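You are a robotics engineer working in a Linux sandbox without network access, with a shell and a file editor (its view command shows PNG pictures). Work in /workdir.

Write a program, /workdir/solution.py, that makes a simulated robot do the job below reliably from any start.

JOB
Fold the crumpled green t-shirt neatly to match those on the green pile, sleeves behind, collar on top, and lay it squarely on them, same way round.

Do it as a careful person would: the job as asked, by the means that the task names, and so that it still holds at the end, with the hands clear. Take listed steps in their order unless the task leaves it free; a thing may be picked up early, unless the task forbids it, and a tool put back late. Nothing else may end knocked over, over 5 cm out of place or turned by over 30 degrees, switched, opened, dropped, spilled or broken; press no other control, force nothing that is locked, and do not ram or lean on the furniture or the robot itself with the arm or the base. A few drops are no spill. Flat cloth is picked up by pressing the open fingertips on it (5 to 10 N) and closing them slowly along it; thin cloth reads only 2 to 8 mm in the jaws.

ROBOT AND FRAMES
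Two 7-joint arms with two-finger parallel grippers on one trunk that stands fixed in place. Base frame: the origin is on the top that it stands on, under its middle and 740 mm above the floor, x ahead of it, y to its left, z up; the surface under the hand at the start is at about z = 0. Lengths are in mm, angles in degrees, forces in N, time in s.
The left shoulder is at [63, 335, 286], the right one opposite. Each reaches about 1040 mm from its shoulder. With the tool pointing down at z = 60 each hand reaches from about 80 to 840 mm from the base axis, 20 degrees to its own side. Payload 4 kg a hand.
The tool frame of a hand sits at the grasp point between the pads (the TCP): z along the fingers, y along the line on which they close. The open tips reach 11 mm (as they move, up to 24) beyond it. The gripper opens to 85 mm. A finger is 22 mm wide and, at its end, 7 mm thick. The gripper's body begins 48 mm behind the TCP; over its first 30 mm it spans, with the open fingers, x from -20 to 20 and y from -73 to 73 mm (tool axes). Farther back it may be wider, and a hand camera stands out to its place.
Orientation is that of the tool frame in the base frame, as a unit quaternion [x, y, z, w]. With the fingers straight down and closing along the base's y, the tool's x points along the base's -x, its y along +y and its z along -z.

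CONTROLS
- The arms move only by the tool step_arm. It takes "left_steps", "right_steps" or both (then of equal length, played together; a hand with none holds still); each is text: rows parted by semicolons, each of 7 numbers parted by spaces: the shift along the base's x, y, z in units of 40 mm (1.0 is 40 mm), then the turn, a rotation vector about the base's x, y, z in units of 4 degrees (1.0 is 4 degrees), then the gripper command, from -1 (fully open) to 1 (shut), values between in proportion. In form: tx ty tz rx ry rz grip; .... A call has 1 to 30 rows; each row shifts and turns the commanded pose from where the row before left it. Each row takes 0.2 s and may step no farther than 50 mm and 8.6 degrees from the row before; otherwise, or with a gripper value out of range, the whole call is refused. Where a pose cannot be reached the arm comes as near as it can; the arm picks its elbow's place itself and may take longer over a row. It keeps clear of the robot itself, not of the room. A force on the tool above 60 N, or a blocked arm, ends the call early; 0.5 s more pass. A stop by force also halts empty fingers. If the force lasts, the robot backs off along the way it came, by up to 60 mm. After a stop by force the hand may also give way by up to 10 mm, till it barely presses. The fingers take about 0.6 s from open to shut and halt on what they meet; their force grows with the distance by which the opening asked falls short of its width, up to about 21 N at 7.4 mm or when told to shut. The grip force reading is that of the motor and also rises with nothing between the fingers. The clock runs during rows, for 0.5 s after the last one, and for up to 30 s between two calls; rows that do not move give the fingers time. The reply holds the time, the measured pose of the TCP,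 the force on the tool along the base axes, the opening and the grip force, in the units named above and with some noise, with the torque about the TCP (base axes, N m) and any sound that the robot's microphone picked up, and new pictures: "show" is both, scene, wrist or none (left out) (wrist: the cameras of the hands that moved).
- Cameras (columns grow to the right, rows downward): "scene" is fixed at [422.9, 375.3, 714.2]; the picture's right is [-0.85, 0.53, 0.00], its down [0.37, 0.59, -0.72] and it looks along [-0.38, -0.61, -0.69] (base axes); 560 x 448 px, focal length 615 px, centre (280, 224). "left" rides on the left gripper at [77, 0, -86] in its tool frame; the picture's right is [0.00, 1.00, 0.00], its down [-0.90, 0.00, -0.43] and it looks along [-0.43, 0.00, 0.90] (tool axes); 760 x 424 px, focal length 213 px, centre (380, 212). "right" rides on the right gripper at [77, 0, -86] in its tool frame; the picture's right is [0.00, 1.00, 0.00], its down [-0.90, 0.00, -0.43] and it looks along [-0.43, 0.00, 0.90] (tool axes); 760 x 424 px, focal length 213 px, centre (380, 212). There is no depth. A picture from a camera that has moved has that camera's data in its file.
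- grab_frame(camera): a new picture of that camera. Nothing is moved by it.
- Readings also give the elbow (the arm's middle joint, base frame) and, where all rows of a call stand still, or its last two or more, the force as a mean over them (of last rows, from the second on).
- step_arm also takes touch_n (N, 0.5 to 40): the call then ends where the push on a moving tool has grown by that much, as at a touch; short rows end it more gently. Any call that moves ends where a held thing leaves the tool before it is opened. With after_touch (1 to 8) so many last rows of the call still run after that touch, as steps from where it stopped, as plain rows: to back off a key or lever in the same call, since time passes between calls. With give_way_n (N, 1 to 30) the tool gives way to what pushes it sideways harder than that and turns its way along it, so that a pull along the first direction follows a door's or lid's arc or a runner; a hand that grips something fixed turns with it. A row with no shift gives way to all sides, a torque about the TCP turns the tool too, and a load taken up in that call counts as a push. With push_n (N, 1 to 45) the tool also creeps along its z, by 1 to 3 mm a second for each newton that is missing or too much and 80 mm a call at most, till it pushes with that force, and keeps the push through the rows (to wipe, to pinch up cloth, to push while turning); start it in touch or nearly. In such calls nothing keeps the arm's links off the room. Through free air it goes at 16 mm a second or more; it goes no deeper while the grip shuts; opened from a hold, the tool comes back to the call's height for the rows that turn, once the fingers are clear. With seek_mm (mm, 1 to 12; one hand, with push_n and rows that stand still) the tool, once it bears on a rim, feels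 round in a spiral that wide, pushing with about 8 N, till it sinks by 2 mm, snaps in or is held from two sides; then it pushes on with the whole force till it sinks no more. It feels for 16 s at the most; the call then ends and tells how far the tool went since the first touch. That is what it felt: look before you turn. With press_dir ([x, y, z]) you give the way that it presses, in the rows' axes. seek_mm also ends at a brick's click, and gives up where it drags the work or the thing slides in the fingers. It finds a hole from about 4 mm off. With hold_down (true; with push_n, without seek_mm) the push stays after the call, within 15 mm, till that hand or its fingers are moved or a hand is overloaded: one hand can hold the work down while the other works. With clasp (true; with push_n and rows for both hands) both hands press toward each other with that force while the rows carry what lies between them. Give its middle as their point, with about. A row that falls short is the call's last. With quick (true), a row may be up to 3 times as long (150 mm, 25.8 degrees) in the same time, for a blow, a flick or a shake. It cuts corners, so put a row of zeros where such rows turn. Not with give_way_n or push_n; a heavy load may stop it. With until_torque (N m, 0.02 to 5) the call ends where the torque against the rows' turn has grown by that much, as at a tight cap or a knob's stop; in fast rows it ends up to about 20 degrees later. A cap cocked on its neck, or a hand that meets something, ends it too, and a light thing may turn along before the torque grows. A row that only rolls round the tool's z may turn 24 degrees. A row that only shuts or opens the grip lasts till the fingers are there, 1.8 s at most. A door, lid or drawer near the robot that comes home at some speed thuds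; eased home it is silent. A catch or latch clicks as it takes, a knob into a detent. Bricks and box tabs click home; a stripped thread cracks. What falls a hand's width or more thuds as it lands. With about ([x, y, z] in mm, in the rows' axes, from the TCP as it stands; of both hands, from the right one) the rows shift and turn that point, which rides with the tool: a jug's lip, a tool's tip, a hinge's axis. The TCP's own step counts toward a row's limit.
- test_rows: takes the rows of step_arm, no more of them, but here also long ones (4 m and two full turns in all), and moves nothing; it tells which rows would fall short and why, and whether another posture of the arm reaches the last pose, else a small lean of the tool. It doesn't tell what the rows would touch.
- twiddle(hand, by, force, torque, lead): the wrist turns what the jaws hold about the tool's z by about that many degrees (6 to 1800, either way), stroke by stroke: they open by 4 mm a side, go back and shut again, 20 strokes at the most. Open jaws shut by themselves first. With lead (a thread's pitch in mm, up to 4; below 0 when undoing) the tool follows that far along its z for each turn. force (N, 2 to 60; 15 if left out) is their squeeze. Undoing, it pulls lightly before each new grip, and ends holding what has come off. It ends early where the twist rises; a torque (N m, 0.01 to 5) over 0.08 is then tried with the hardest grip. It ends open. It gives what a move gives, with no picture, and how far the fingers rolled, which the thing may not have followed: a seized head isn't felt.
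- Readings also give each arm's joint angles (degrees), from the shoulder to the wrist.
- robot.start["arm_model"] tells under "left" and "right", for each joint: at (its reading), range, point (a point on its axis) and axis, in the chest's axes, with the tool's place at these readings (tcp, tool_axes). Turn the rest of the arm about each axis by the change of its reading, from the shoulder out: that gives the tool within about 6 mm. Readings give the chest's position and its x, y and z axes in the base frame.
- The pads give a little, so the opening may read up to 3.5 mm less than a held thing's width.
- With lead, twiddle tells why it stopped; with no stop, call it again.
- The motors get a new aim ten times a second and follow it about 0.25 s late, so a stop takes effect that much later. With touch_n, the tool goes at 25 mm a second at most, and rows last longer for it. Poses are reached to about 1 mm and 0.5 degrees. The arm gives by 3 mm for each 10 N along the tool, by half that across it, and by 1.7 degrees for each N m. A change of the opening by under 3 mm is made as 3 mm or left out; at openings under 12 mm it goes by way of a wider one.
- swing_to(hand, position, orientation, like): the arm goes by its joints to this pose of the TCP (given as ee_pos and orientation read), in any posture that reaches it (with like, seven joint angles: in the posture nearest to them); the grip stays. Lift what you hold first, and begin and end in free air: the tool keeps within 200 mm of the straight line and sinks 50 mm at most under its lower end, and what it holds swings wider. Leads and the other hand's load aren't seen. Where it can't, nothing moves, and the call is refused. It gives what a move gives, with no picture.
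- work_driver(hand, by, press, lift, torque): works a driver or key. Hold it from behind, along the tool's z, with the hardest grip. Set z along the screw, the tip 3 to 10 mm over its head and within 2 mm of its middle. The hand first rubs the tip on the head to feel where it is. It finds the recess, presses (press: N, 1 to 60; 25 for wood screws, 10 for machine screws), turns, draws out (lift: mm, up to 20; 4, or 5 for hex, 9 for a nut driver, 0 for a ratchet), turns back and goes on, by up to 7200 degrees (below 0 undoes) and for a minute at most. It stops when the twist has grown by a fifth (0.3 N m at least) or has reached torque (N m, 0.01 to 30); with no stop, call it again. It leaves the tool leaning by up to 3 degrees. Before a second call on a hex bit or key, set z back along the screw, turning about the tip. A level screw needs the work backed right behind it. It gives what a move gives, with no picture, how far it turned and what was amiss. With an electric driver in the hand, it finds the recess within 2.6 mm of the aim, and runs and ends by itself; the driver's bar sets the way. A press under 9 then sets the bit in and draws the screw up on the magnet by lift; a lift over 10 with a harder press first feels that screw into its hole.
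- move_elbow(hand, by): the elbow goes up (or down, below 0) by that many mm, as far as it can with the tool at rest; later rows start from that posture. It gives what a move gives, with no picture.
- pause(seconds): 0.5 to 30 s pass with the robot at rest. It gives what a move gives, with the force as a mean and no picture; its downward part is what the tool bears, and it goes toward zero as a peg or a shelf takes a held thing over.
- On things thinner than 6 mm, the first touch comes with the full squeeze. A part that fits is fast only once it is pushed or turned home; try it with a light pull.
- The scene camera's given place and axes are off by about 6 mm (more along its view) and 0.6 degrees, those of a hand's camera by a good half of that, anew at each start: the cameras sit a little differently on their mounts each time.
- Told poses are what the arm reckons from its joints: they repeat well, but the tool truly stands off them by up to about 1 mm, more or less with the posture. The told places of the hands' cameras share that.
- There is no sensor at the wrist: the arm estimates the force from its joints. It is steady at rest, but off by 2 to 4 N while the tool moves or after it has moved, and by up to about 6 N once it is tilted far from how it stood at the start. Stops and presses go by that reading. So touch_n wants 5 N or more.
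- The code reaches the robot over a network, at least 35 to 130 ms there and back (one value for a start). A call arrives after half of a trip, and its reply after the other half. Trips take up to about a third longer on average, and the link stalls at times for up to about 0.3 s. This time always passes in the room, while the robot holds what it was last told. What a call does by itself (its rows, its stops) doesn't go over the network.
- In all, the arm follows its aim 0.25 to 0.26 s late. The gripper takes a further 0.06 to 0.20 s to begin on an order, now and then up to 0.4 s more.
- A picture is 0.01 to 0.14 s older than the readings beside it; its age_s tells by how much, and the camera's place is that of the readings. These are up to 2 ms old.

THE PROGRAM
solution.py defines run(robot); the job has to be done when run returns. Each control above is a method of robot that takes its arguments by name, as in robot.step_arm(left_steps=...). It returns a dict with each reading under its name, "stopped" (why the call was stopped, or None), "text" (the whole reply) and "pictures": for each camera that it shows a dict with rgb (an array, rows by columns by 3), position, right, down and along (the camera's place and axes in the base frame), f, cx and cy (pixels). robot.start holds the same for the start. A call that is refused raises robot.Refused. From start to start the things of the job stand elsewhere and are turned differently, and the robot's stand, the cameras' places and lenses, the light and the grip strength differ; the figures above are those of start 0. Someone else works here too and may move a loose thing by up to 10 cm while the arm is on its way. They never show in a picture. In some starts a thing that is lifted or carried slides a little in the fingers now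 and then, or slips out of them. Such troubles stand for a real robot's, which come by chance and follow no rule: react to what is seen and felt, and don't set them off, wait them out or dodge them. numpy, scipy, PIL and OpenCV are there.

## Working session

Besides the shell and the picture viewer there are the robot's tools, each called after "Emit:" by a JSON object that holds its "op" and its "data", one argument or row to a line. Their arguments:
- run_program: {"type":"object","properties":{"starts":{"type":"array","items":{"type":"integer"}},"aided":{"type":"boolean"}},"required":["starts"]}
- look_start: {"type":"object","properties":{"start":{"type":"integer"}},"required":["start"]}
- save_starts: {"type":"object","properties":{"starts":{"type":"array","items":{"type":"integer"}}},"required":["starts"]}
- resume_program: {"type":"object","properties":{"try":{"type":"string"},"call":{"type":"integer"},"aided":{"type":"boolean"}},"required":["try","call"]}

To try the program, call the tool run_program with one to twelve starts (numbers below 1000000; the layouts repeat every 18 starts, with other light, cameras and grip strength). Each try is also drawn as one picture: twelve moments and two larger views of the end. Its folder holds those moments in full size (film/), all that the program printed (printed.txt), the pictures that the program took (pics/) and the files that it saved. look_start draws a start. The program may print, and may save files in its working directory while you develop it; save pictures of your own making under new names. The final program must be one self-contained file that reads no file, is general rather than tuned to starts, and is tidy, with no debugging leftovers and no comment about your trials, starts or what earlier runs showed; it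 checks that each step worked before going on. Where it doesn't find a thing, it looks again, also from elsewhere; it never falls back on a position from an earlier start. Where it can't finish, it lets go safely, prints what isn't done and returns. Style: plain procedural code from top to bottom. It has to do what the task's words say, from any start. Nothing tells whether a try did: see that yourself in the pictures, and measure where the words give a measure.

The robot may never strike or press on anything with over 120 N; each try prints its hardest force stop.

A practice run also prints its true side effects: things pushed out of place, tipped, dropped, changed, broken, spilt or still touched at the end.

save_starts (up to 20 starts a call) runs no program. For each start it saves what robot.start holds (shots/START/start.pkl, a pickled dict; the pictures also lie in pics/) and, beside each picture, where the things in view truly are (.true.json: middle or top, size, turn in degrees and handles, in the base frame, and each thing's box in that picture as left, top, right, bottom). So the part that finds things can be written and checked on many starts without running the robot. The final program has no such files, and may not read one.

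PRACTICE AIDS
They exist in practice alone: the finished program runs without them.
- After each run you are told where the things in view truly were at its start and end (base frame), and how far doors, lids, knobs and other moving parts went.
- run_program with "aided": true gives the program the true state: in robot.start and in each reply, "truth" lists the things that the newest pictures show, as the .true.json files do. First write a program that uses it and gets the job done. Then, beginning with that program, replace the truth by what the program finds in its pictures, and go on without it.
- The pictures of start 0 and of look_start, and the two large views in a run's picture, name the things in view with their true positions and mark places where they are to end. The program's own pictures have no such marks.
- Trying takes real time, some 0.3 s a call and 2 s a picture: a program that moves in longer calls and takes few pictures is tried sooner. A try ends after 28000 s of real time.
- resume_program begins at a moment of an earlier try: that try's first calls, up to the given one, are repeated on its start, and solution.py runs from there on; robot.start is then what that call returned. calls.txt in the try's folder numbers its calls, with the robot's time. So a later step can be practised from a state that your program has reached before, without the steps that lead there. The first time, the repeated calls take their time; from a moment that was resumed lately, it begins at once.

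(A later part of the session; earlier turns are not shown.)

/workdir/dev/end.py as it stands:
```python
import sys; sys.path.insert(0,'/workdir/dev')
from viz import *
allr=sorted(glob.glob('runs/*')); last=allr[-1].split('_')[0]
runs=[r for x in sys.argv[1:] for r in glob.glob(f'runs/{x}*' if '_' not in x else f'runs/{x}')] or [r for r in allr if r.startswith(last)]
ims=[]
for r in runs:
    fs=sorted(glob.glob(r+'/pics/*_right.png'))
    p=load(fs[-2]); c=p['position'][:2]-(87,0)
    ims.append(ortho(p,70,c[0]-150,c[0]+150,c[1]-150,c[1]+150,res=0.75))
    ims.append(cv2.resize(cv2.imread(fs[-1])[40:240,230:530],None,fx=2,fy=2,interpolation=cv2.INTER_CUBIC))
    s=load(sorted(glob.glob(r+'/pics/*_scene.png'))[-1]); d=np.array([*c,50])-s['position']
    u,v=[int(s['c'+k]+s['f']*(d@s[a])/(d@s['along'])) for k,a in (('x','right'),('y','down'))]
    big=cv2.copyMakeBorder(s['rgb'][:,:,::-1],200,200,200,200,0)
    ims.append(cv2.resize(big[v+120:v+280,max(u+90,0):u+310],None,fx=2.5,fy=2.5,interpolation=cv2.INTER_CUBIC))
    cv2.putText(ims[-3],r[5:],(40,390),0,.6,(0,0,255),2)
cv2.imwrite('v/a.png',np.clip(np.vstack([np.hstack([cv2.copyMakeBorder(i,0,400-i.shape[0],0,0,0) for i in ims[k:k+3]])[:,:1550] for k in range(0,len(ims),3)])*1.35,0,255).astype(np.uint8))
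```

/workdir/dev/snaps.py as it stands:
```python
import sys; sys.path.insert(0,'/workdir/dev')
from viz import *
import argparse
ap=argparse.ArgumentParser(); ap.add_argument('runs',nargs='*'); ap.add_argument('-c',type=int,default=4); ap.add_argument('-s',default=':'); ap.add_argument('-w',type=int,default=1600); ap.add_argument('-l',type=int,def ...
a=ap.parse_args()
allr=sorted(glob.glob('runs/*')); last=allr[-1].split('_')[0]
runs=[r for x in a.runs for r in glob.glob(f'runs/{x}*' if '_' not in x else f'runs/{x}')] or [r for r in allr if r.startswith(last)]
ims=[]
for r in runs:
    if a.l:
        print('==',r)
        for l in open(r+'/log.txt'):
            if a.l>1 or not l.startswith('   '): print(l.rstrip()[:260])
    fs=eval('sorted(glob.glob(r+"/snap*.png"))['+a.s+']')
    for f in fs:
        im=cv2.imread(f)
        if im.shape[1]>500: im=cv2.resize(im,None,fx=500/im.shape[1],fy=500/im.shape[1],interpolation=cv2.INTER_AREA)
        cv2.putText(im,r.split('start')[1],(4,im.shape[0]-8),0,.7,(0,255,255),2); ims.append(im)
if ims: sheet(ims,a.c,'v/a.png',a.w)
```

```bash
cd /workdir; rm -f v/a.png; python3 dev/snaps.py -c 9 -w 2000; cp v/a.png v/b.png; python3 dev/end.py; for r in runs/042*; do echo == $r; grep -E "^(SPREAD|TROUBLE|CHECK|INSPECT|MISSED|SHORT|REFUSED|UNTWIST|test_rows|spot|pile|flat)|no plan" $r/log.txt | cut -c1-170; done
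```

```text
== runs/042_start1
pile 50 (array([ 280., -430., -180.]), array([194., 178.]))
spot [236. -12.   0.] 20
SPREAD [] None up False area 26008 []
SPREAD ['drag'] None up True area 42288 [3.2]
SPREAD ['drag'] None up True area 51600 [4.1]
   no plan 0 4
SHORT {'left': array([406., 238., 380.]), 'right': array([ 406., -262.,  380.])} ["stopped in row 10 (left hand): the force on the tool changed by as much as was asked; t
SPREAD ['open'] [609.3 114.4 211.1] up True area 96868 [1.9, 4.9]
SPREAD ['turn'] None up False area 68524 [1.9, 2.7]
   no plan 0 4
SHORT {'left': array([406., 238., 380.]), 'right': array([ 406., -262.,  380.])} ["stopped in row 8 (left hand): the force on the tool changed by as much as was asked; th
SPREAD ['open'] [613.6 119.8 210.5] up False area 83656 [1.9, 2.4]
test_rows 21 left hand would fall short: row 13 (row 13: the arm would meet the other arm; short by 68.0 mm and 2.0 degrees; another posture of the arm reaches the last p
   no plan 1 4
SPREAD ['sleeves'] [ 383.5 -271.7   95.9] up False area 80416 [2.4, 3.2]
   no plan 0 2
   no plan 0 2
   no plan 0 2
   no plan 0 2
   no plan 0 2
   no plan 0 2
   no plan 0 2
   no plan 0 2
   no plan 0 2
   no plan 0 2
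   no plan 0 2
   no plan 0 2
   no plan 0 2
   no plan 0 2
   no plan 0 2
   no plan 0 4
SPREAD ['sleeves'] [ 359.2 -244.9   90.1] up False area 81412 [3.2, 3.5]
   no plan 0 2
   no plan 0 2
SPREAD ['sleeves'] [ 62.8 -43.    4.9] up False area 81532 [1.9, 3.2]
   no plan 0 4
   no plan 0 4
   no plan 0 4
   no plan 0 4
   no plan 0 4
   no plan 0 4
   no plan 0 4
   no plan 0 4
   no plan 0 4
   no plan 0 4
   no plan 0 4
   no plan 0 4
   no plan 0 4
   no plan 0 4
   no plan 0 4
   no plan 0 4
   no plan 0 4
   no plan 0 4
   no plan 0 4
   no plan 0 4
   no plan 0 4
   no plan 0 4
   no plan 0 4
   no plan 0 4
   no plan 0 4
   no plan 0 4
   no plan 0 4
   no plan 0 4
   no plan 0 4
   no plan 0 4
   no plan 0 4
   no plan 0 4
SHORT {'left': array([406., 238., 380.]), 'right': array([ 406., -262.,  380.])} ["stopped in row 11 (left hand): the force on the tool changed by as much as was asked; t
SPREAD ['open'] None up True area 56484 [3.2, 2.4]
   no plan 0 0
   no plan 0 0
   no plan 0 0
   no plan 0 0
   no plan 0 4
   no plan 0 4
   no plan 0 4
   no plan 0 4
   no plan 0 4
   no plan 0 4
   no plan 0 4
   no plan 0 4
   no plan 0 4
   no plan 0 4
   no plan 0 4
   no plan 0 4
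   no plan 0 4
   no plan 0 4
   no plan 0 4
   no plan 0 4
SHORT {'left': array([406., 238., 380.]), 'right': array([ 406., -262.,  380.])} ["stopped in row 13 (left hand): the force on the tool changed by as much as was asked; t
SPREAD ['open'] [ 607.7 -125.   145.2] up False area 79000 [2.4, 1.9]
SPREAD ['sleeves'] None up False area 81376 [2.4, 2.4]
   no plan 0 4
   no plan 0 4
SHORT {'left': array([406., 238., 380.]), 'right': array([ 406., -262.,  380.])} ["stopped in row 10 (left hand): the force on the tool changed by as much as was asked; t
SPREAD ['open'] [276.8  57.4 349.9] up False area 82376 [2.7, 3.2]
SPREAD ['sleeves'] [ 66.9 -18.8   1.9] up False area 101600 [2.4, 2.7]
SPREAD ['hem'] [232.    2.   -0.2] up False area 112468 [1.6, 2.7]
flat? [221. 216.] 0.934 [231.5  -1.   -0.1] [236. -12.   0.]
CHECK spreading [232.   -1.2  -0.2] 0.83 0.935 50:-129/147 110:-219/227 180:-148/134 250:-144/128 310:-146/128 370:-154/124 u 6/388
CHECK a side fold [234.5   3.4  -1. ] 0.98 0.968 50:-137/90 110:-222/89 180:-148/86 250:-145/89 310:-146/90 370:-153/87 u 5/388
CHECK a side fold [236.8   0.9   0.8] 0.96 0.92 50:-84/86 110:-87/86 180:-86/81 250:-87/82 310:-85/83 370:-84/78 u 6/386
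SHORT {'right': array([ 290., -475.,  290.])} ['the right upper arm leant on something, up to 34 N', 'hardest press of base, trunk or arm so far: 32 N', 'stops so far: 1'
TROUBLE stopped in row 2 (right hand): the arm was blocked; the commanded pose is now the measured one
UNTWIST left [91.1, -25.2, 64.2, 108.5, 21.7, 85.5, -31.8] ['hardest press of base, trunk or arm so far: 32 N', 'stops so far: 1']
UNTWIST right [87.9, -37.4, 61.8, 110.4, 28.6, 93.9, -32.8] ['hardest press of base, trunk or arm so far: 32 N', 'stops so far: 1']
UNTWIST left [9.3, 16.2, -26.0, 67.3, 7.0, 97.7, -33.6] ['hardest press of base, trunk or arm so far: 32 N', 'stops so far: 1']
UNTWIST right [-0.4, 15.9, -35.4, 69.4, 9.1, 97.1, -33.0] ['hardest press of base, trunk or arm so far: 32 N', 'stops so far: 1']
SPREAD [] None up False area 31280 []
SHORT {'left': array([425.,  78.,  -1.])} ['hardest press of base, trunk or arm so far: 32 N', 'stops so far: 1', "stopped in row 6 (left hand): the force on the tool cha
SPREAD ['drag'] None up False area 44328 [4.1]
SPREAD ['drag'] None up True area 40276 [2.7]
   no plan 0 2
   no plan 0 2
   no plan 0 2
   no plan 0 2
   no plan 0 2
SHORT {'left': array([406., 238., 380.]), 'right': array([ 406., -262.,  380.])} ['hardest press of base, trunk or arm so far: 32 N', 'stops so far: 1', "stopped in row 9
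UNTWIST left [-0.7, 19.1, -43.0, 67.0, 13.1, 98.5, -38.9] ['hardest press of base, trunk or arm so far: 32 N', 'stops so far: 1']
SPREAD ['open'] [603.3 115.6 211.8] up False area 85996 [1.9, 2.4]
SPREAD ['sleeves'] [385.9 230.8 270.5] up False area 86088 [2.4, 3.5]
   no plan 0 2
   no plan 0 2
   no plan 0 2
   no plan 0 2
   no plan 0 2
   no plan 0 2
   no plan 0 2
   no plan 0 2
   no plan 0 2
   no plan 0 2
   no plan 0 2
   no plan 0 2
   no plan 0 2
   no plan 0 2
   no plan 0 2
UNTWIST left [160.1, -34.7, 88.5, 69.8, 36.6, 107.6, -59.4] ['hardest press of base, trunk or arm so far: 32 N', 'stops so far: 1']
SPREAD ['sleeves'] [380.1 235.9 270.7] up False area 86264 [2.7, 4.1]
   no plan 0 2
   no plan 0 2
   no plan 0 2
   no plan 0 2
   no plan 0 2
   no plan 0 2
   no plan 0 2
   no plan 0 2
   no plan 0 2
   no plan 0 2
   no plan 0 2
   no plan 0 2
   no plan 0 2
   no plan 0 2
   no plan 0 2
UNTWIST left [65.7, 19.8, 60.1, 69.2, -17.2, 100.2, -10.3] ['hardest press of base, trunk or arm so far: 32 N', 'stops so far: 1']
SPREAD ['sleeves'] [397.3 242.6 269.9] up False area 85948 [3.2, 3.5]
SPREAD ['open'] None up True area 66316 [3.2, 1.9]
   no plan 0 4
SHORT {'left': array([406., 238., 380.]), 'right': array([ 406., -262.,  380.])} ['hardest press of base, trunk or arm so far: 32 N', 'stops so far: 1', "stopped in row 1
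SPREAD ['open'] None up True area 43604 [1.9, 2.7]
   no plan 0 1
UNTWIST left [8.9, 16.6, -28.1, 67.2, 8.8, 98.1, -34.7] ['hardest press of base, trunk or arm so far: 32 N', 'stops so far: 1']
SPREAD ['drag'] None up False area 42692 [2.7]
SPREAD ['drag'] None up False area 39376 [2.4]
   no plan 0 1
   no plan 0 1
   no plan 0 1
   no plan 0 1
   no plan 0 1
   no plan 0 1
SHORT {'left': array([ 592., -132.,   10.]), 'right': array([ 152., -132.,   10.])} ['hardest press of base, trunk or arm so far: 32 N', 'stops so far: 1', 'stopped in ro
TROUBLE stopped in row 12 (left hand): the held thing left the tool; the commanded pose is now the measured one
SPREAD [] None up False area 46492 []
SPREAD ['drag'] None up True area 46688 [2.4]
UNTWIST left [1.8, 18.8, -39.7, 66.1, 12.0, 99.2, -38.4] ['hardest press of base, trunk or arm so far: 32 N', 'stops so far: 1']
SPREAD ['drag'] None up False area 46964 [1.9]
   no plan 0 2
   no plan 0 2
   no plan 0 2
SHORT {'left': array([406., 238., 380.]), 'right': array([ 406., -262.,  380.])} ['hardest press of base, trunk or arm so far: 32 N', 'stops so far: 1', "stopped in row 9
SPREAD ['open'] None up True area 68372 [1.9, 2.4]
   no plan 0 2
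   no plan 0 2
   no plan 0 2
   no plan 0 2
   no plan 0 4
   no plan 0 4
SPREAD ['open'] [277.3  51.2 352.4] up True area 77056 [2.4, 2.7]
   no plan 0 2
   no plan 0 2
SHORT {'left': array([410., 248.,  -1.]), 'right': array([ 619., -153.,   -1.])} ['hardest press of base, trunk or arm so far: 32 N', 'stops so far: 1', "stopped in row 6
UNTWIST right [42.6, 13.3, 25.6, 70.7, -5.9, 97.0, -18.2] ['hardest press of base, trunk or arm so far: 32 N', 'stops so far: 1']
SPREAD ['turn'] None up False area 68320 [2.4, 2.4]
   no plan 0 4
   no plan 0 4
   no plan 0 4
   no plan 0 4
   no plan 0 4
   no plan 0 4
   no plan 0 4
   no plan 0 4
   no plan 0 4
   no plan 0 4
   no plan 0 4
   no plan 0 4
   no plan 0 4
   no plan 0 4
   no plan 0 4
   no plan 0 4
   no plan 0 4
   no plan 0 4
   no plan 0 4
   no plan 0 4
   no plan 0 4
   no plan 0 4
   no plan 0 4
   no plan 0 4
   no plan 0 4
   no plan 0 4
   no plan 0 4
   no plan 0 4
   no plan 0 4
   no plan 0 4
   no plan 0 2
SHORT {'left': array([406., 238., 380.]), 'right': array([ 406., -262.,  380.])} ['hardest press of base, trunk or arm so far: 32 N', 'stops so far: 1', "stopped in row 9
SPREAD ['open'] None up False area 50144 [1.9, 3.5]
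UNTWIST right [4.6, 15.2, -27.6, 69.1, 6.6, 97.4, -30.1] ['hardest press of base, trunk or arm so far: 32 N', 'stops so far: 1']
SPREAD ['drag'] None up False area 52036 [2.7]
SPREAD ['drag'] None up True area 47932 [1.9]
   no plan 0 4
SPREAD ['open'] [377.9 133.8 291.9] up True area 80356 [2.4, 2.4]
   no plan 0 4
   no plan 0 4
UNTWIST right [1.5, 15.8, -32.4, 68.9, 8.3, 97.7, -31.7] ['hardest press of base, trunk or arm so far: 32 N', 'stops so far: 1']
SPREAD ['turn'] None up False area 70560 [2.4, 3.2]
   no plan 0 4
SHORT {'left': array([406., 238., 380.]), 'right': array([ 406., -262.,  380.])} ['hardest press of base, trunk or arm so far: 32 N', 'stops so far: 1', "stopped in row 1
SPREAD ['open'] [591.3 110.5 211. ] up False area 90024 [1.9, 2.4]
UNTWIST left [51.7, 15.6, 36.2, 68.8, -9.3, 98.7, -17.8] ['hardest press of base, trunk or arm so far: 32 N', 'stops so far: 1']
SPREAD ['sleeves'] [382.1 237.2 271. ] up False area 91604 [2.4, 2.4]
   no plan 0 2
   no plan 0 2
   no plan 0 2
   no plan 0 2
   no plan 0 2
   no plan 0 2
   no plan 0 2
   no plan 0 2
   no plan 0 2
   no plan 0 2
   no plan 0 2
   no plan 0 2
   no plan 0 2
   no plan 0 2
   no plan 0 2
UNTWIST left [49.5, 15.3, 32.6, 68.9, -8.4, 98.1, -19.0] ['hardest press of base, trunk or arm so far: 32 N', 'stops so far: 1']
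SPREAD ['sleeves'] [375.2 239.4 270.2] up False area 92960 [2.7, 2.7]
   no plan 0 2
   no plan 0 2
   no plan 0 2
   no plan 0 2
   no plan 0 2
   no plan 0 2
   no plan 0 2
   no plan 0 2
   no plan 0 2
   no plan 0 2
   no plan 0 2
   no plan 0 2
   no plan 0 2
   no plan 0 2
   no plan 0 2
UNTWIST left [62.2, 17.8, 52.8, 69.6, -14.4, 99.0, -13.3] ['hardest press of base, trunk or arm so far: 32 N', 'stops so far: 1']
SPREAD ['sleeves'] [375.5 225.4 270.5] up False area 86680 [2.7, 2.4]
   no plan 0 4
SHORT {'left': array([151., 111.,  -0.]), 'right': array([ 522., -129.,   -1.])} ['hardest press of base, trunk or arm so far: 32 N', 'stops so far: 1', "stopped in row 6
SPREAD ['open'] None up False area 69396 [2.7, 1.9]
   no plan 0 2
SHORT {'left': array([406., 238., 380.]), 'right': array([ 406., -262.,  380.])} ['hardest press of base, trunk or arm so far: 32 N', 'stops so far: 1', "stopped in row 1
TROUBLE the shirt could not be spread
SPREAD [] [625.6 124.3 209.7] up False area 80560 []
SHORT {'left': array([164., 108.,  10.]), 'right': array([580., 108.,  10.])} ['left hand out of reach, approached as far as the arm can: row 28 (row 28: the arm would me
TROUBLE a pose was out of reach
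UNTWIST left [-2.0, 19.7, -46.0, 66.9, 14.3, 98.8, -40.3] ['hardest press of base, trunk or arm so far: 32 N', 'stops so far: 1']
SPREAD [] None up True area 47452 []
SPREAD ['drag'] None up True area 52800 [2.4]
SPREAD ['drag'] None up True area 55256 [2.7]
   no plan 0 0
   no plan 0 0
   no plan 0 4
SHORT {'left': array([406., 238., 380.]), 'right': array([ 406., -262.,  380.])} ['hardest press of base, trunk or arm so far: 32 N', 'stops so far: 1', "stopped in row 1
UNTWIST right [5.1, 15.0, -27.5, 69.4, 7.4, 97.2, -31.3] ['hardest press of base, trunk or arm so far: 32 N', 'stops so far: 1']
SPREAD ['open'] None up True area 59872 [3.2, 2.4]
   no plan 0 0
   no plan 0 0
   no plan 0 0
   no plan 0 0
SHORT {'left': array([406., 238., 380.]), 'right': array([ 406., -262.,  380.])} ['hardest press of base, trunk or arm so far: 32 N', 'stops so far: 1', "stopped in row 7
SPREAD ['open'] None up True area 61620 [4.3, 1.9]
   no plan 0 4
   no plan 0 4
SPREAD ['open'] None up False area 44428 [1.9, 2.7]
SPREAD ['drag'] None up True area 43904 [2.4]
SHORT {'left': array([242., 235.,   3.])} ['hardest press of base, trunk or arm so far: 32 N', 'stops so far: 1', "stopped in row 5 (left hand): the force on the tool cha
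SPREAD ['drag'] None up True area 51072 [1.9]
   no plan 0 4
SHORT {'left': array([406., 238., 380.]), 'right': array([ 406., -262.,  380.])} ['hardest press of base, trunk or arm so far: 32 N', 'stops so far: 1', "stopped in row 8
UNTWIST right [-2.8, 17.0, -39.9, 68.9, 11.0, 97.9, -34.3] ['hardest press of base, trunk or arm so far: 32 N', 'stops so far: 1']
SPREAD ['open'] [383.3 130.  291.5] up True area 74580 [2.4, 2.4]
   no plan 0 4
   no plan 0 4
SPREAD ['turn'] [395.4  83.  230.8] up False area 74196 [2.4, 2.4]
SHORT {'left': array([163., 139.,   1.]), 'right': array([ 496., -135.,   -1.])} ['hardest press of base, trunk or arm so far: 32 N', 'stops so far: 1', "stopped in row 6
SPREAD ['sleeves'] [385.1 240.  268.8] up False area 97200 [3.5, 2.4]
UNTWIST right [3.5, 15.1, -29.5, 69.6, 7.1, 97.0, -31.2] ['hardest press of base, trunk or arm so far: 32 N', 'stops so far: 1']
SPREAD ['sleeves'] [73.2 21.2 -2.5] up False area 99256 [2.4, 2.4]
SPREAD ['hem'] [237.1 -30.4   1.1] up False area 113728 [4.1, 2.4]
flat? [216. 223.] 0.948 [236.  -26.8   1.1] [236. -12.   0.]
CHECK spreading [235.9 -25.8   1. ] 0.91 0.946 50:-141/135 110:-226/216 180:-137/141 250:-137/145 310:-134/146 370:-131/149 u 7/388
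UNTWIST left [54.9, 16.2, 40.0, 68.8, -9.8, 98.6, -17.4] ['hardest press of base, trunk or arm so far: 32 N', 'stops so far: 1']
CHECK a side fold [237.2 -20.6   0.1] 0.88 0.942 50:-136/90 110:-230/86 180:-142/86 250:-138/88 310:-132/90 370:-130/86 u 9/387
CHECK a side fold [241.2 -18.9  -0.1] 0.92 0.92 50:-85/87 110:-85/85 180:-83/83 250:-81/85 310:-81/87 370:-77/85 u 7/385
SHORT {'left': array([321., 333., 300.]), 'right': array([ 290., -385.,  290.])} ['the right upper arm leant on something, up to 167 N', 'hardest press of base, trunk or 
SHORT {'left': array([321., 333., 300.]), 'right': array([ 290., -385.,  290.])} ['the right upper arm leant on something, up to 74 N', 'hardest press of base, trunk or a
SHORT {'left': array([321., 333., 300.]), 'right': array([ 290., -385.,  290.])} ['the right upper arm leant on something, up to 26 N', 'hardest press of base, trunk or a
TROUBLE the arms could not get where they had to
UNTWIST left [84.3, -19.7, 63.3, 109.3, 16.9, 81.6, -25.2] ['hardest press of base, trunk or arm so far: 165 N', 'stops so far: 4']
UNTWIST right [91.3, -35.3, 62.9, 111.0, 26.7, 91.6, -34.9] ['hardest press of base, trunk or arm so far: 165 N', 'stops so far: 4']
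UNTWIST left [9.9, 16.7, -26.0, 67.0, 7.4, 98.1, -33.9] ['hardest press of base, trunk or arm so far: 165 N', 'stops so far: 4']
< truncated lines 331-621 >
SPREAD ['sleeves'] [129.4 117.3  -1.1] up False area 82048 [2.0, 2.0]
MISSED NIP ['right']
SPREAD ['hem'] [265.6 129.3  -1.3] up False area 82928 [2.0, 2.0]
flat? [ 0. -0.] 0.672 [230.9 134.1  -2.1] [228. 124.   0.]
SPREAD ['sleeves'] [125.2 118.2  -1.2] up False area 82352 [2.0, 2.3]
MISSED NIP ['right']
SPREAD ['hem'] [262.9 131.2  -1.3] up False area 81920 [2.3, 2.0]
flat? [ 0. -0.] 0.664 [226.7 134.4  -1.8] [228. 124.   0.]
SPREAD ['sleeves'] [128.9 117.6  -0.7] up False area 81268 [2.0, 1.7]
MISSED NIP ['right']
MISSED NIP ['right']
MISSED NIP ['right']
TROUBLE the fingers did not catch the cloth
SPREAD [] [129.5 118.3  -0.8] up False area 80188 []
   no plan 0 2
   no plan 0 2
   no plan 0 2
   no plan 0 2
   no plan 0 2
   no plan 0 2
   no plan 0 2
   no plan 0 2
   no plan 0 2
   no plan 0 2
   no plan 0 2
   no plan 0 2
   no plan 0 2
   no plan 0 2
   no plan 0 2
   no plan 0 4
   no plan 0 4
   no plan 0 4
   no plan 0 4
   no plan 0 4
   no plan 0 4
   no plan 0 4
   no plan 0 4
   no plan 0 4
   no plan 0 4
   no plan 0 4
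   no plan 0 4
   no plan 0 4
   no plan 0 4
   no plan 0 4
   no plan 0 4
   no plan 0 4
   no plan 0 4
   no plan 0 4
   no plan 0 4
   no plan 0 4
   no plan 0 4
   no plan 0 4
   no plan 0 4
   no plan 0 4
   no plan 0 4
   no plan 0 4
   no plan 0 4
   no plan 0 4
   no plan 0 4
   no plan 0 2
   no plan 0 2
   no plan 0 2
   no plan 0 2
   no plan 0 2
   no plan 0 2
   no plan 0 2
   no plan 0 2
   no plan 0 2
   no plan 0 2
   no plan 0 2
   no plan 0 2
   no plan 0 2
   no plan 0 2
   no plan 0 2
   no plan 0 2
   no plan 0 2
   no plan 0 2
   no plan 0 2
   no plan 0 2
   no plan 0 2
   no plan 0 2
   no plan 0 2
   no plan 0 2
   no plan 0 2
   no plan 0 2
   no plan 0 2
   no plan 0 2
   no plan 0 2
   no plan 0 2
SPREAD ['open'] [292.3  82.4   7.4] up True area 75496 [2.3, 2.3]
   no plan 0 0
   no plan 0 0
   no plan 0 0
   no plan 0 0
SHORT {'left': array([641., 263.,  32.]), 'right': array([307.,  37.,  32.])} ['stops so far: 2, the hardest at 60 N', 'stopped in row 2 (left hand): the force on the too
TROUBLE stopped in row 2 (left hand): the force on the tool passed its limit at 60 N (the readings are from after the stop); the commanded pose is now the measured one
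SPREAD [] [293.1  80.4   7.8] up True area 75484 []
   no plan 0 0
   no plan 0 0
   no plan 0 0
   no plan 0 0
   no plan 0 0
   no plan 0 0
SHORT {'left': array([641., 263.,  32.]), 'right': array([309.,  33.,  32.])} ['stops so far: 3, the hardest at 60 N', 'stopped in row 2 (left hand): the force on the too
TROUBLE stopped in row 2 (left hand): the force on the tool passed its limit at 60 N (the readings are from after the stop); the commanded pose is now the measured one
== runs/042_start3
pile 67 (array([ 280.8, -331.5,  176.8]), array([198. , 179.7]))
spot [236.  84.   0.] 16
SPREAD [] None up False area 25704 []
MISSED NIP ['left']
SHORT {'left': array([131.,  23.,  -2.])} ["stopped in row 6 (left hand): the force on the tool changed by as much as was asked; the commanded pose now lies on the row's 
SPREAD ['drag'] None up True area 40864 [1.6]
SPREAD ['drag'] None up True area 46508 [1.6]
   no plan 0 2
   no plan 0 2
   no plan 0 2
SHORT {'left': array([406., 334., 380.]), 'right': array([ 406., -166.,  380.])} ["stopped in row 9 (right hand): the force on the tool changed by as much as was asked; t
SPREAD ['open'] [430.5 245.1 254.8] up True area 81540 [2.4, 2.4]
   no plan 0 4
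   no plan 0 2
   no plan 0 2
   no plan 0 2
   no plan 0 2
   no plan 0 2
   no plan 0 2
   no plan 0 2
   no plan 0 2
test_rows 26 left hand would fall short: row 12, 13, 14 (row 12: the arm would meet the other arm; short by 253.0 mm and 1.0 degrees; another posture of the arm reaches t
   no plan 1 2
   no plan 0 2
   no plan 0 2
   no plan 0 2
   no plan 0 2
   no plan 0 2
   no plan 0 2
SPREAD ['turn'] None up False area 47704 [2.4, 2.0]
SPREAD ['drag'] None up False area 43488 [2.4]
SPREAD ['drag'] None up False area 56268 [2.4]
   no plan 0 2
SHORT {'left': array([406., 334., 380.]), 'right': array([ 406., -166.,  380.])} ["stopped in row 9 (left hand): the force on the tool changed by as much as was asked; th
SPREAD ['open'] [471.5 131.9 249.2] up False area 78840 [2.4, 2.4]
   no plan 0 2
   no plan 0 2
   no plan 0 2
   no plan 0 2
   no plan 0 2
   no plan 0 2
   no plan 0 2
   no plan 0 2
   no plan 0 2
   no plan 0 2
   no plan 0 2
   no plan 0 2
   no plan 0 2
   no plan 0 2
   no plan 0 2
SHORT {'left': array([230., 114.,  32.]), 'right': array([637., -52.,  32.])} ['stops so far: 1, the hardest at 60 N', 'stopped in row 2 (right hand): the force on the to
TROUBLE stopped in row 2 (right hand): the force on the tool passed its limit at 60 N (the readings are from after the stop); the commanded pose is now the measured one
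SPREAD [] [472.3 131.3 249. ] up False area 78832 []
   no plan 0 2
SHORT {'left': array([230., 115., 110.]), 'right': array([637., -52., 110.])} ['the right forearm leant on something, up to 38 N', 'hardest press of base, trunk or arm so
SHORT {'left': array([230., 115., 110.]), 'right': array([637., -52., 110.])} ['the right forearm leant on something, up to 39 N', 'hardest press of base, trunk or arm so
SHORT {'left': array([230., 115.,  32.]), 'right': array([637., -52.,  32.])} ['hardest press of base, trunk or arm so far: 34 N', 'stops so far: 4, the hardest at 60 N',
TROUBLE stopped in row 2 (right hand): the force on the tool passed its limit at 60 N (the readings are from after the stop); the commanded pose is now the measured one
SPREAD [] [471.4 132.3 249.4] up False area 78764 []
   no plan 0 2
   no plan 0 2
   no plan 0 2
   no plan 0 2
   no plan 0 2
   no plan 0 2
   no plan 0 2
   no plan 0 2
   no plan 0 2
   no plan 0 2
   no plan 0 2
   no plan 0 2
   no plan 0 2
   no plan 0 2
   no plan 0 2
SHORT {'left': array([230., 115., 110.]), 'right': array([637., -52., 110.])} ['the right forearm leant on something, up to 45 N', 'hardest press of base, trunk or arm so
SHORT {'left': array([230., 115.,  -1.]), 'right': array([637., -52.,  -1.])} ['hardest press of base, trunk or arm so far: 40 N', 'stops so far: 5, the hardest at 60 N',
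MISSED NIP ['right']
SPREAD ['sleeves'] [350.4 268.5 271.9] up False area 101888 [2.0, 2.4]
   no plan 0 2
   no plan 0 2
   no plan 0 2
   no plan 0 2
   no plan 0 2
   no plan 0 2
   no plan 0 2
   no plan 0 2
   no plan 0 2
   no plan 0 2
   no plan 0 2
   no plan 0 2
   no plan 0 2
   no plan 0 2
   no plan 0 2
UNTWIST left [138.0, -25.0, 93.3, 76.2, 25.4, 101.0, -39.2] ['hardest press of base, trunk or arm so far: 40 N', 'stops so far: 5, the hardest at 60 N']
SPREAD ['sleeves'] [347.7 271.  271.8] up False area 92980 [2.0, 3.2]
   no plan 0 2
   no plan 0 2
   no plan 0 2
   no plan 0 2
   no plan 0 2
   no plan 0 2
   no plan 0 2
   no plan 0 2
   no plan 0 2
   no plan 0 2
   no plan 0 2
   no plan 0 2
   no plan 0 2
   no plan 0 2
   no plan 0 2
UNTWIST left [138.8, -22.9, 97.6, 75.8, 22.7, 100.1, -36.4] ['hardest press of base, trunk or arm so far: 40 N', 'stops so far: 5, the hardest at 60 N']
SPREAD ['sleeves'] [345.1 271.5 272.6] up False area 94908 [2.0, 2.4]
   no plan 0 4
SHORT {'left': array([406., 334., 380.]), 'right': array([ 406., -166.,  380.])} ['hardest press of base, trunk or arm so far: 40 N', 'stops so far: 5, the hardest at 60 
SPREAD ['open'] [480.5 144.5 246.2] up False area 82808 [2.4, 2.0]
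   no plan 0 2
   no plan 0 4
SHORT {'left': array([235., 133., 110.]), 'right': array([635., -50., 110.])} ['the right forearm leant on something, up to 66 N', 'hardest press of base, trunk or arm so
SHORT {'left': array([235., 133., 110.]), 'right': array([635., -50., 110.])} ['the right forearm leant on something, up to 48 N', 'hardest press of base, trunk or arm so
SHORT {'left': array([235., 133., 110.]), 'right': array([635., -50., 110.])} ['the right forearm leant on something, up to 45 N', 'hardest press of base, trunk or arm so
TROUBLE the arms could not get where they had to
UNTWIST right [35.0, 50.8, 26.8, 48.8, -22.1, 85.9, -128.5] ['hardest press of base, trunk or arm so far: 66 N', 'stops so far: 8, the hardest at 60 N']
UNTWIST right [20.8, 22.0, -25.3, 59.5, 9.5, 100.1, -42.9] ['hardest press of base, trunk or arm so far: 66 N', 'stops so far: 8, the hardest at 60 N']
SPREAD [] [479.8 144.8 246.3] up False area 82764 []
   no plan 0 2
SHORT {'left': array([235., 132., 110.]), 'right': array([636., -45., 110.])} ['the right forearm leant on something, up to 67 N', 'hardest press of base, trunk or arm so
SHORT {'left': array([235., 132., 110.]), 'right': array([636., -45., 110.])} ['the right forearm leant on something, up to 56 N', 'hardest press of base, trunk or arm so
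SHORT {'left': array([235., 132., 110.]), 'right': array([636., -45., 110.])} ['the right forearm leant on something, up to 66 N', 'hardest press of base, trunk or arm so
TROUBLE the arms could not get where they had to
SHORT {'left': array([240., 140., 180.]), 'right': array([624., -50., 180.])} ['the right forearm leant on something, up to 50 N', 'hardest press of base, trunk or arm so
SPREAD [] [479.9 145.  246.6] up False area 82600 []
   no plan 0 2
SHORT {'left': array([236., 132., 110.]), 'right': array([636., -44., 110.])} ['the right forearm leant on something, up to 54 N', 'hardest press of base, trunk or arm so
SHORT {'left': array([236., 132., 110.]), 'right': array([636., -44., 110.])} ['the right forearm leant on something, up to 62 N', 'hardest press of base, trunk or arm so
SHORT {'left': array([236., 132., 110.]), 'right': array([636., -44., 110.])} ['the right forearm leant on something, up to 71 N', 'hardest press of base, trunk or arm so
TROUBLE the arms could not get where they had to
SPREAD [] [482.1 143.9 245.9] up False area 82708 []
   no plan 0 2
SHORT {'left': array([235., 132., 110.]), 'right': array([636., -44., 110.])} ['the right forearm leant on something, up to 62 N', 'hardest press of base, trunk or arm so
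SHORT {'left': array([235., 132., 110.]), 'right': array([636., -44., 110.])} ['the right forearm leant on something, up to 56 N', 'hardest press of base, trunk or arm so
SHORT {'left': array([235., 132., 110.]), 'right': array([636., -44., 110.])} ['the right forearm leant on something, up to 106 N', 'hardest press of base, trunk or arm s
TROUBLE the arms could not get where they had to
SHORT {'left': array([239., 139., 180.]), 'right': array([623., -49., 180.])} ['the right forearm leant on something, up to 56 N', 'hardest press of base, trunk or arm so
SPREAD [] [478.8 145.7 246.8] up False area 82768 []
   no plan 0 2
SHORT {'left': array([235., 132., 110.]), 'right': array([636., -45., 110.])} ['the right forearm leant on something, up to 43 N', 'hardest press of base, trunk or arm so
SHORT {'left': array([235., 132., 110.]), 'right': array([636., -45., 110.])} ['the right forearm leant on something, up to 51 N', 'hardest press of base, trunk or arm so
SHORT {'left': array([235., 132., 110.]), 'right': array([636., -45., 110.])} ['the right forearm leant on something, up to 52 N', 'hardest press of base, trunk or arm so
TROUBLE the arms could not get where they had to
SPREAD [] [479.6 145.  246.4] up False area 82852 []
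   no plan 0 2
SHORT {'left': array([235., 133., 110.]), 'right': array([636., -44., 110.])} ['the right forearm leant on something, up to 51 N', 'hardest press of base, trunk or arm so
SHORT {'left': array([235., 133., 110.]), 'right': array([636., -44., 110.])} ['the right forearm leant on something, up to 63 N', 'hardest press of base, trunk or arm so
SHORT {'left': array([235., 133., 110.]), 'right': array([636., -44., 110.])} ['the right forearm leant on something, up to 60 N', 'hardest press of base, trunk or arm so
TROUBLE the arms could not get where they had to
== runs/042_start4
pile 52 (array([ 277.4, -636.8, -178. ]), array([194.5, 177.1]))
spot [ 212. -212.    0.] 34
SPREAD [] None up False area 27216 []
SPREAD ['drag'] None up True area 43584 [2.4]
SPREAD ['drag'] None up False area 37420 [2.4]
SHORT {'left': array([382.,  38., 380.]), 'right': array([ 382., -462.,  380.])} ["stopped in row 12 (left hand): the force on the tool changed by as much as was asked; t
SPREAD ['open'] [ 386.4 -352.4   70.2] up False area 71820 [2.7, 2.4]
   no plan 0 0
SPREAD ['sleeves'] [  88.2 -227.2  357.9] up False area 84576 [2.4, 2.4]
SPREAD ['hem'] [ 222.4 -235.8    3.1] up False area 108288 [4.1, 4.1]
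flat? [201. 217.] 0.913 [ 216.8 -220.     0.2] [ 212. -212.    0.]
CHECK spreading [ 217.2 -218.2    0.1] 0.77 0.916 50:-130/130 110:-216/206 180:-144/132 250:-138/136 310:-135/139 370:-133/143 u 11/385
CHECK a side fold [ 221.2 -220.    -0.3] 0.8 0.907 50:-130/86 110:-213/85 180:-139/85 250:-135/85 310:-130/88 370:-128/82 u 9/384
CHECK a side fold [ 223.9 -216.9   -1.2] 0.95 0.943 50:-84/94 110:-91/89 180:-90/89 250:-90/86 310:-87/89 370:-82/86 u 9/384
pile 50 (array([ 276.9, -637. , -177.8]), array([195.9, 177.4]))
CHECK the last fold [ 223.  -210.8   -3. ] 0.87 0.913 50:-91/92 110:-94/91 180:-90/93 u 13/200
SHORT {'left': array([ 271., -152.,    2.]), 'right': array([ 260., -269.,    5.])} ["stopped in row 6 (right hand): the force on the tool changed by as much as was asked
INSPECT 80 50 0 557
TROUBLE the shirt does not lie face up on the pile
SPREAD [] None up False area 8328 []
   no plan 0 0
   no plan 0 0
   no plan 0 0
   no plan 0 0
MISSED NIP ['right']
MISSED NIP ['right']
MISSED NIP ['right']
TROUBLE the fingers did not catch the cloth
SPREAD [] None up False area 8232 []
   no plan 0 0
   no plan 0 0
   no plan 0 0
   no plan 0 0
MISSED NIP ['right']
MISSED NIP ['right']
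MISSED NIP ['right']
TROUBLE the fingers did not catch the cloth
SPREAD [] None up False area 8420 []
   no plan 0 0
   no plan 0 0
   no plan 0 0
   no plan 0 0
MISSED NIP ['right']
MISSED NIP ['right']
MISSED NIP ['right']
TROUBLE the fingers did not catch the cloth
SPREAD [] None up False area 8256 []
   no plan 0 0
   no plan 0 0
   no plan 0 0
   no plan 0 0
MISSED NIP ['right']
MISSED NIP ['right']
MISSED NIP ['right']
TROUBLE the fingers did not catch the cloth
SPREAD [] None up False area 8504 []
   no plan 0 0
   no plan 0 0
   no plan 0 0
   no plan 0 0
MISSED NIP ['right']
MISSED NIP ['right']
MISSED NIP ['right']
TROUBLE the fingers did not catch the cloth
SPREAD [] None up False area 8352 []
   no plan 0 0
   no plan 0 0
   no plan 0 0
   no plan 0 0
MISSED NIP ['right']
MISSED NIP ['right']
MISSED NIP ['right']
TROUBLE the fingers did not catch the cloth
SPREAD [] None up False area 8464 []
   no plan 0 0
   no plan 0 0
   no plan 0 0
   no plan 0 0
MISSED NIP ['right']
SHORT {'right': array([ 137., -732.,   -2.])} ["stopped in row 6 (right hand): the force on the tool changed by as much as was asked; the commanded pose now lies on the r
MISSED NIP ['right']
MISSED NIP ['right']
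TROUBLE the fingers did not catch the cloth
```

```bash
cd /workdir; python3 dev/snaps.py 042_start1 -c 10 -s 1:51 -w 2000; cp v/a.png v/b.png;  python3 dev/snaps.py 042_start3 042_start4 042_start12 -c 10 -s 1:17 -w 2000
```

```text
(no output)
```

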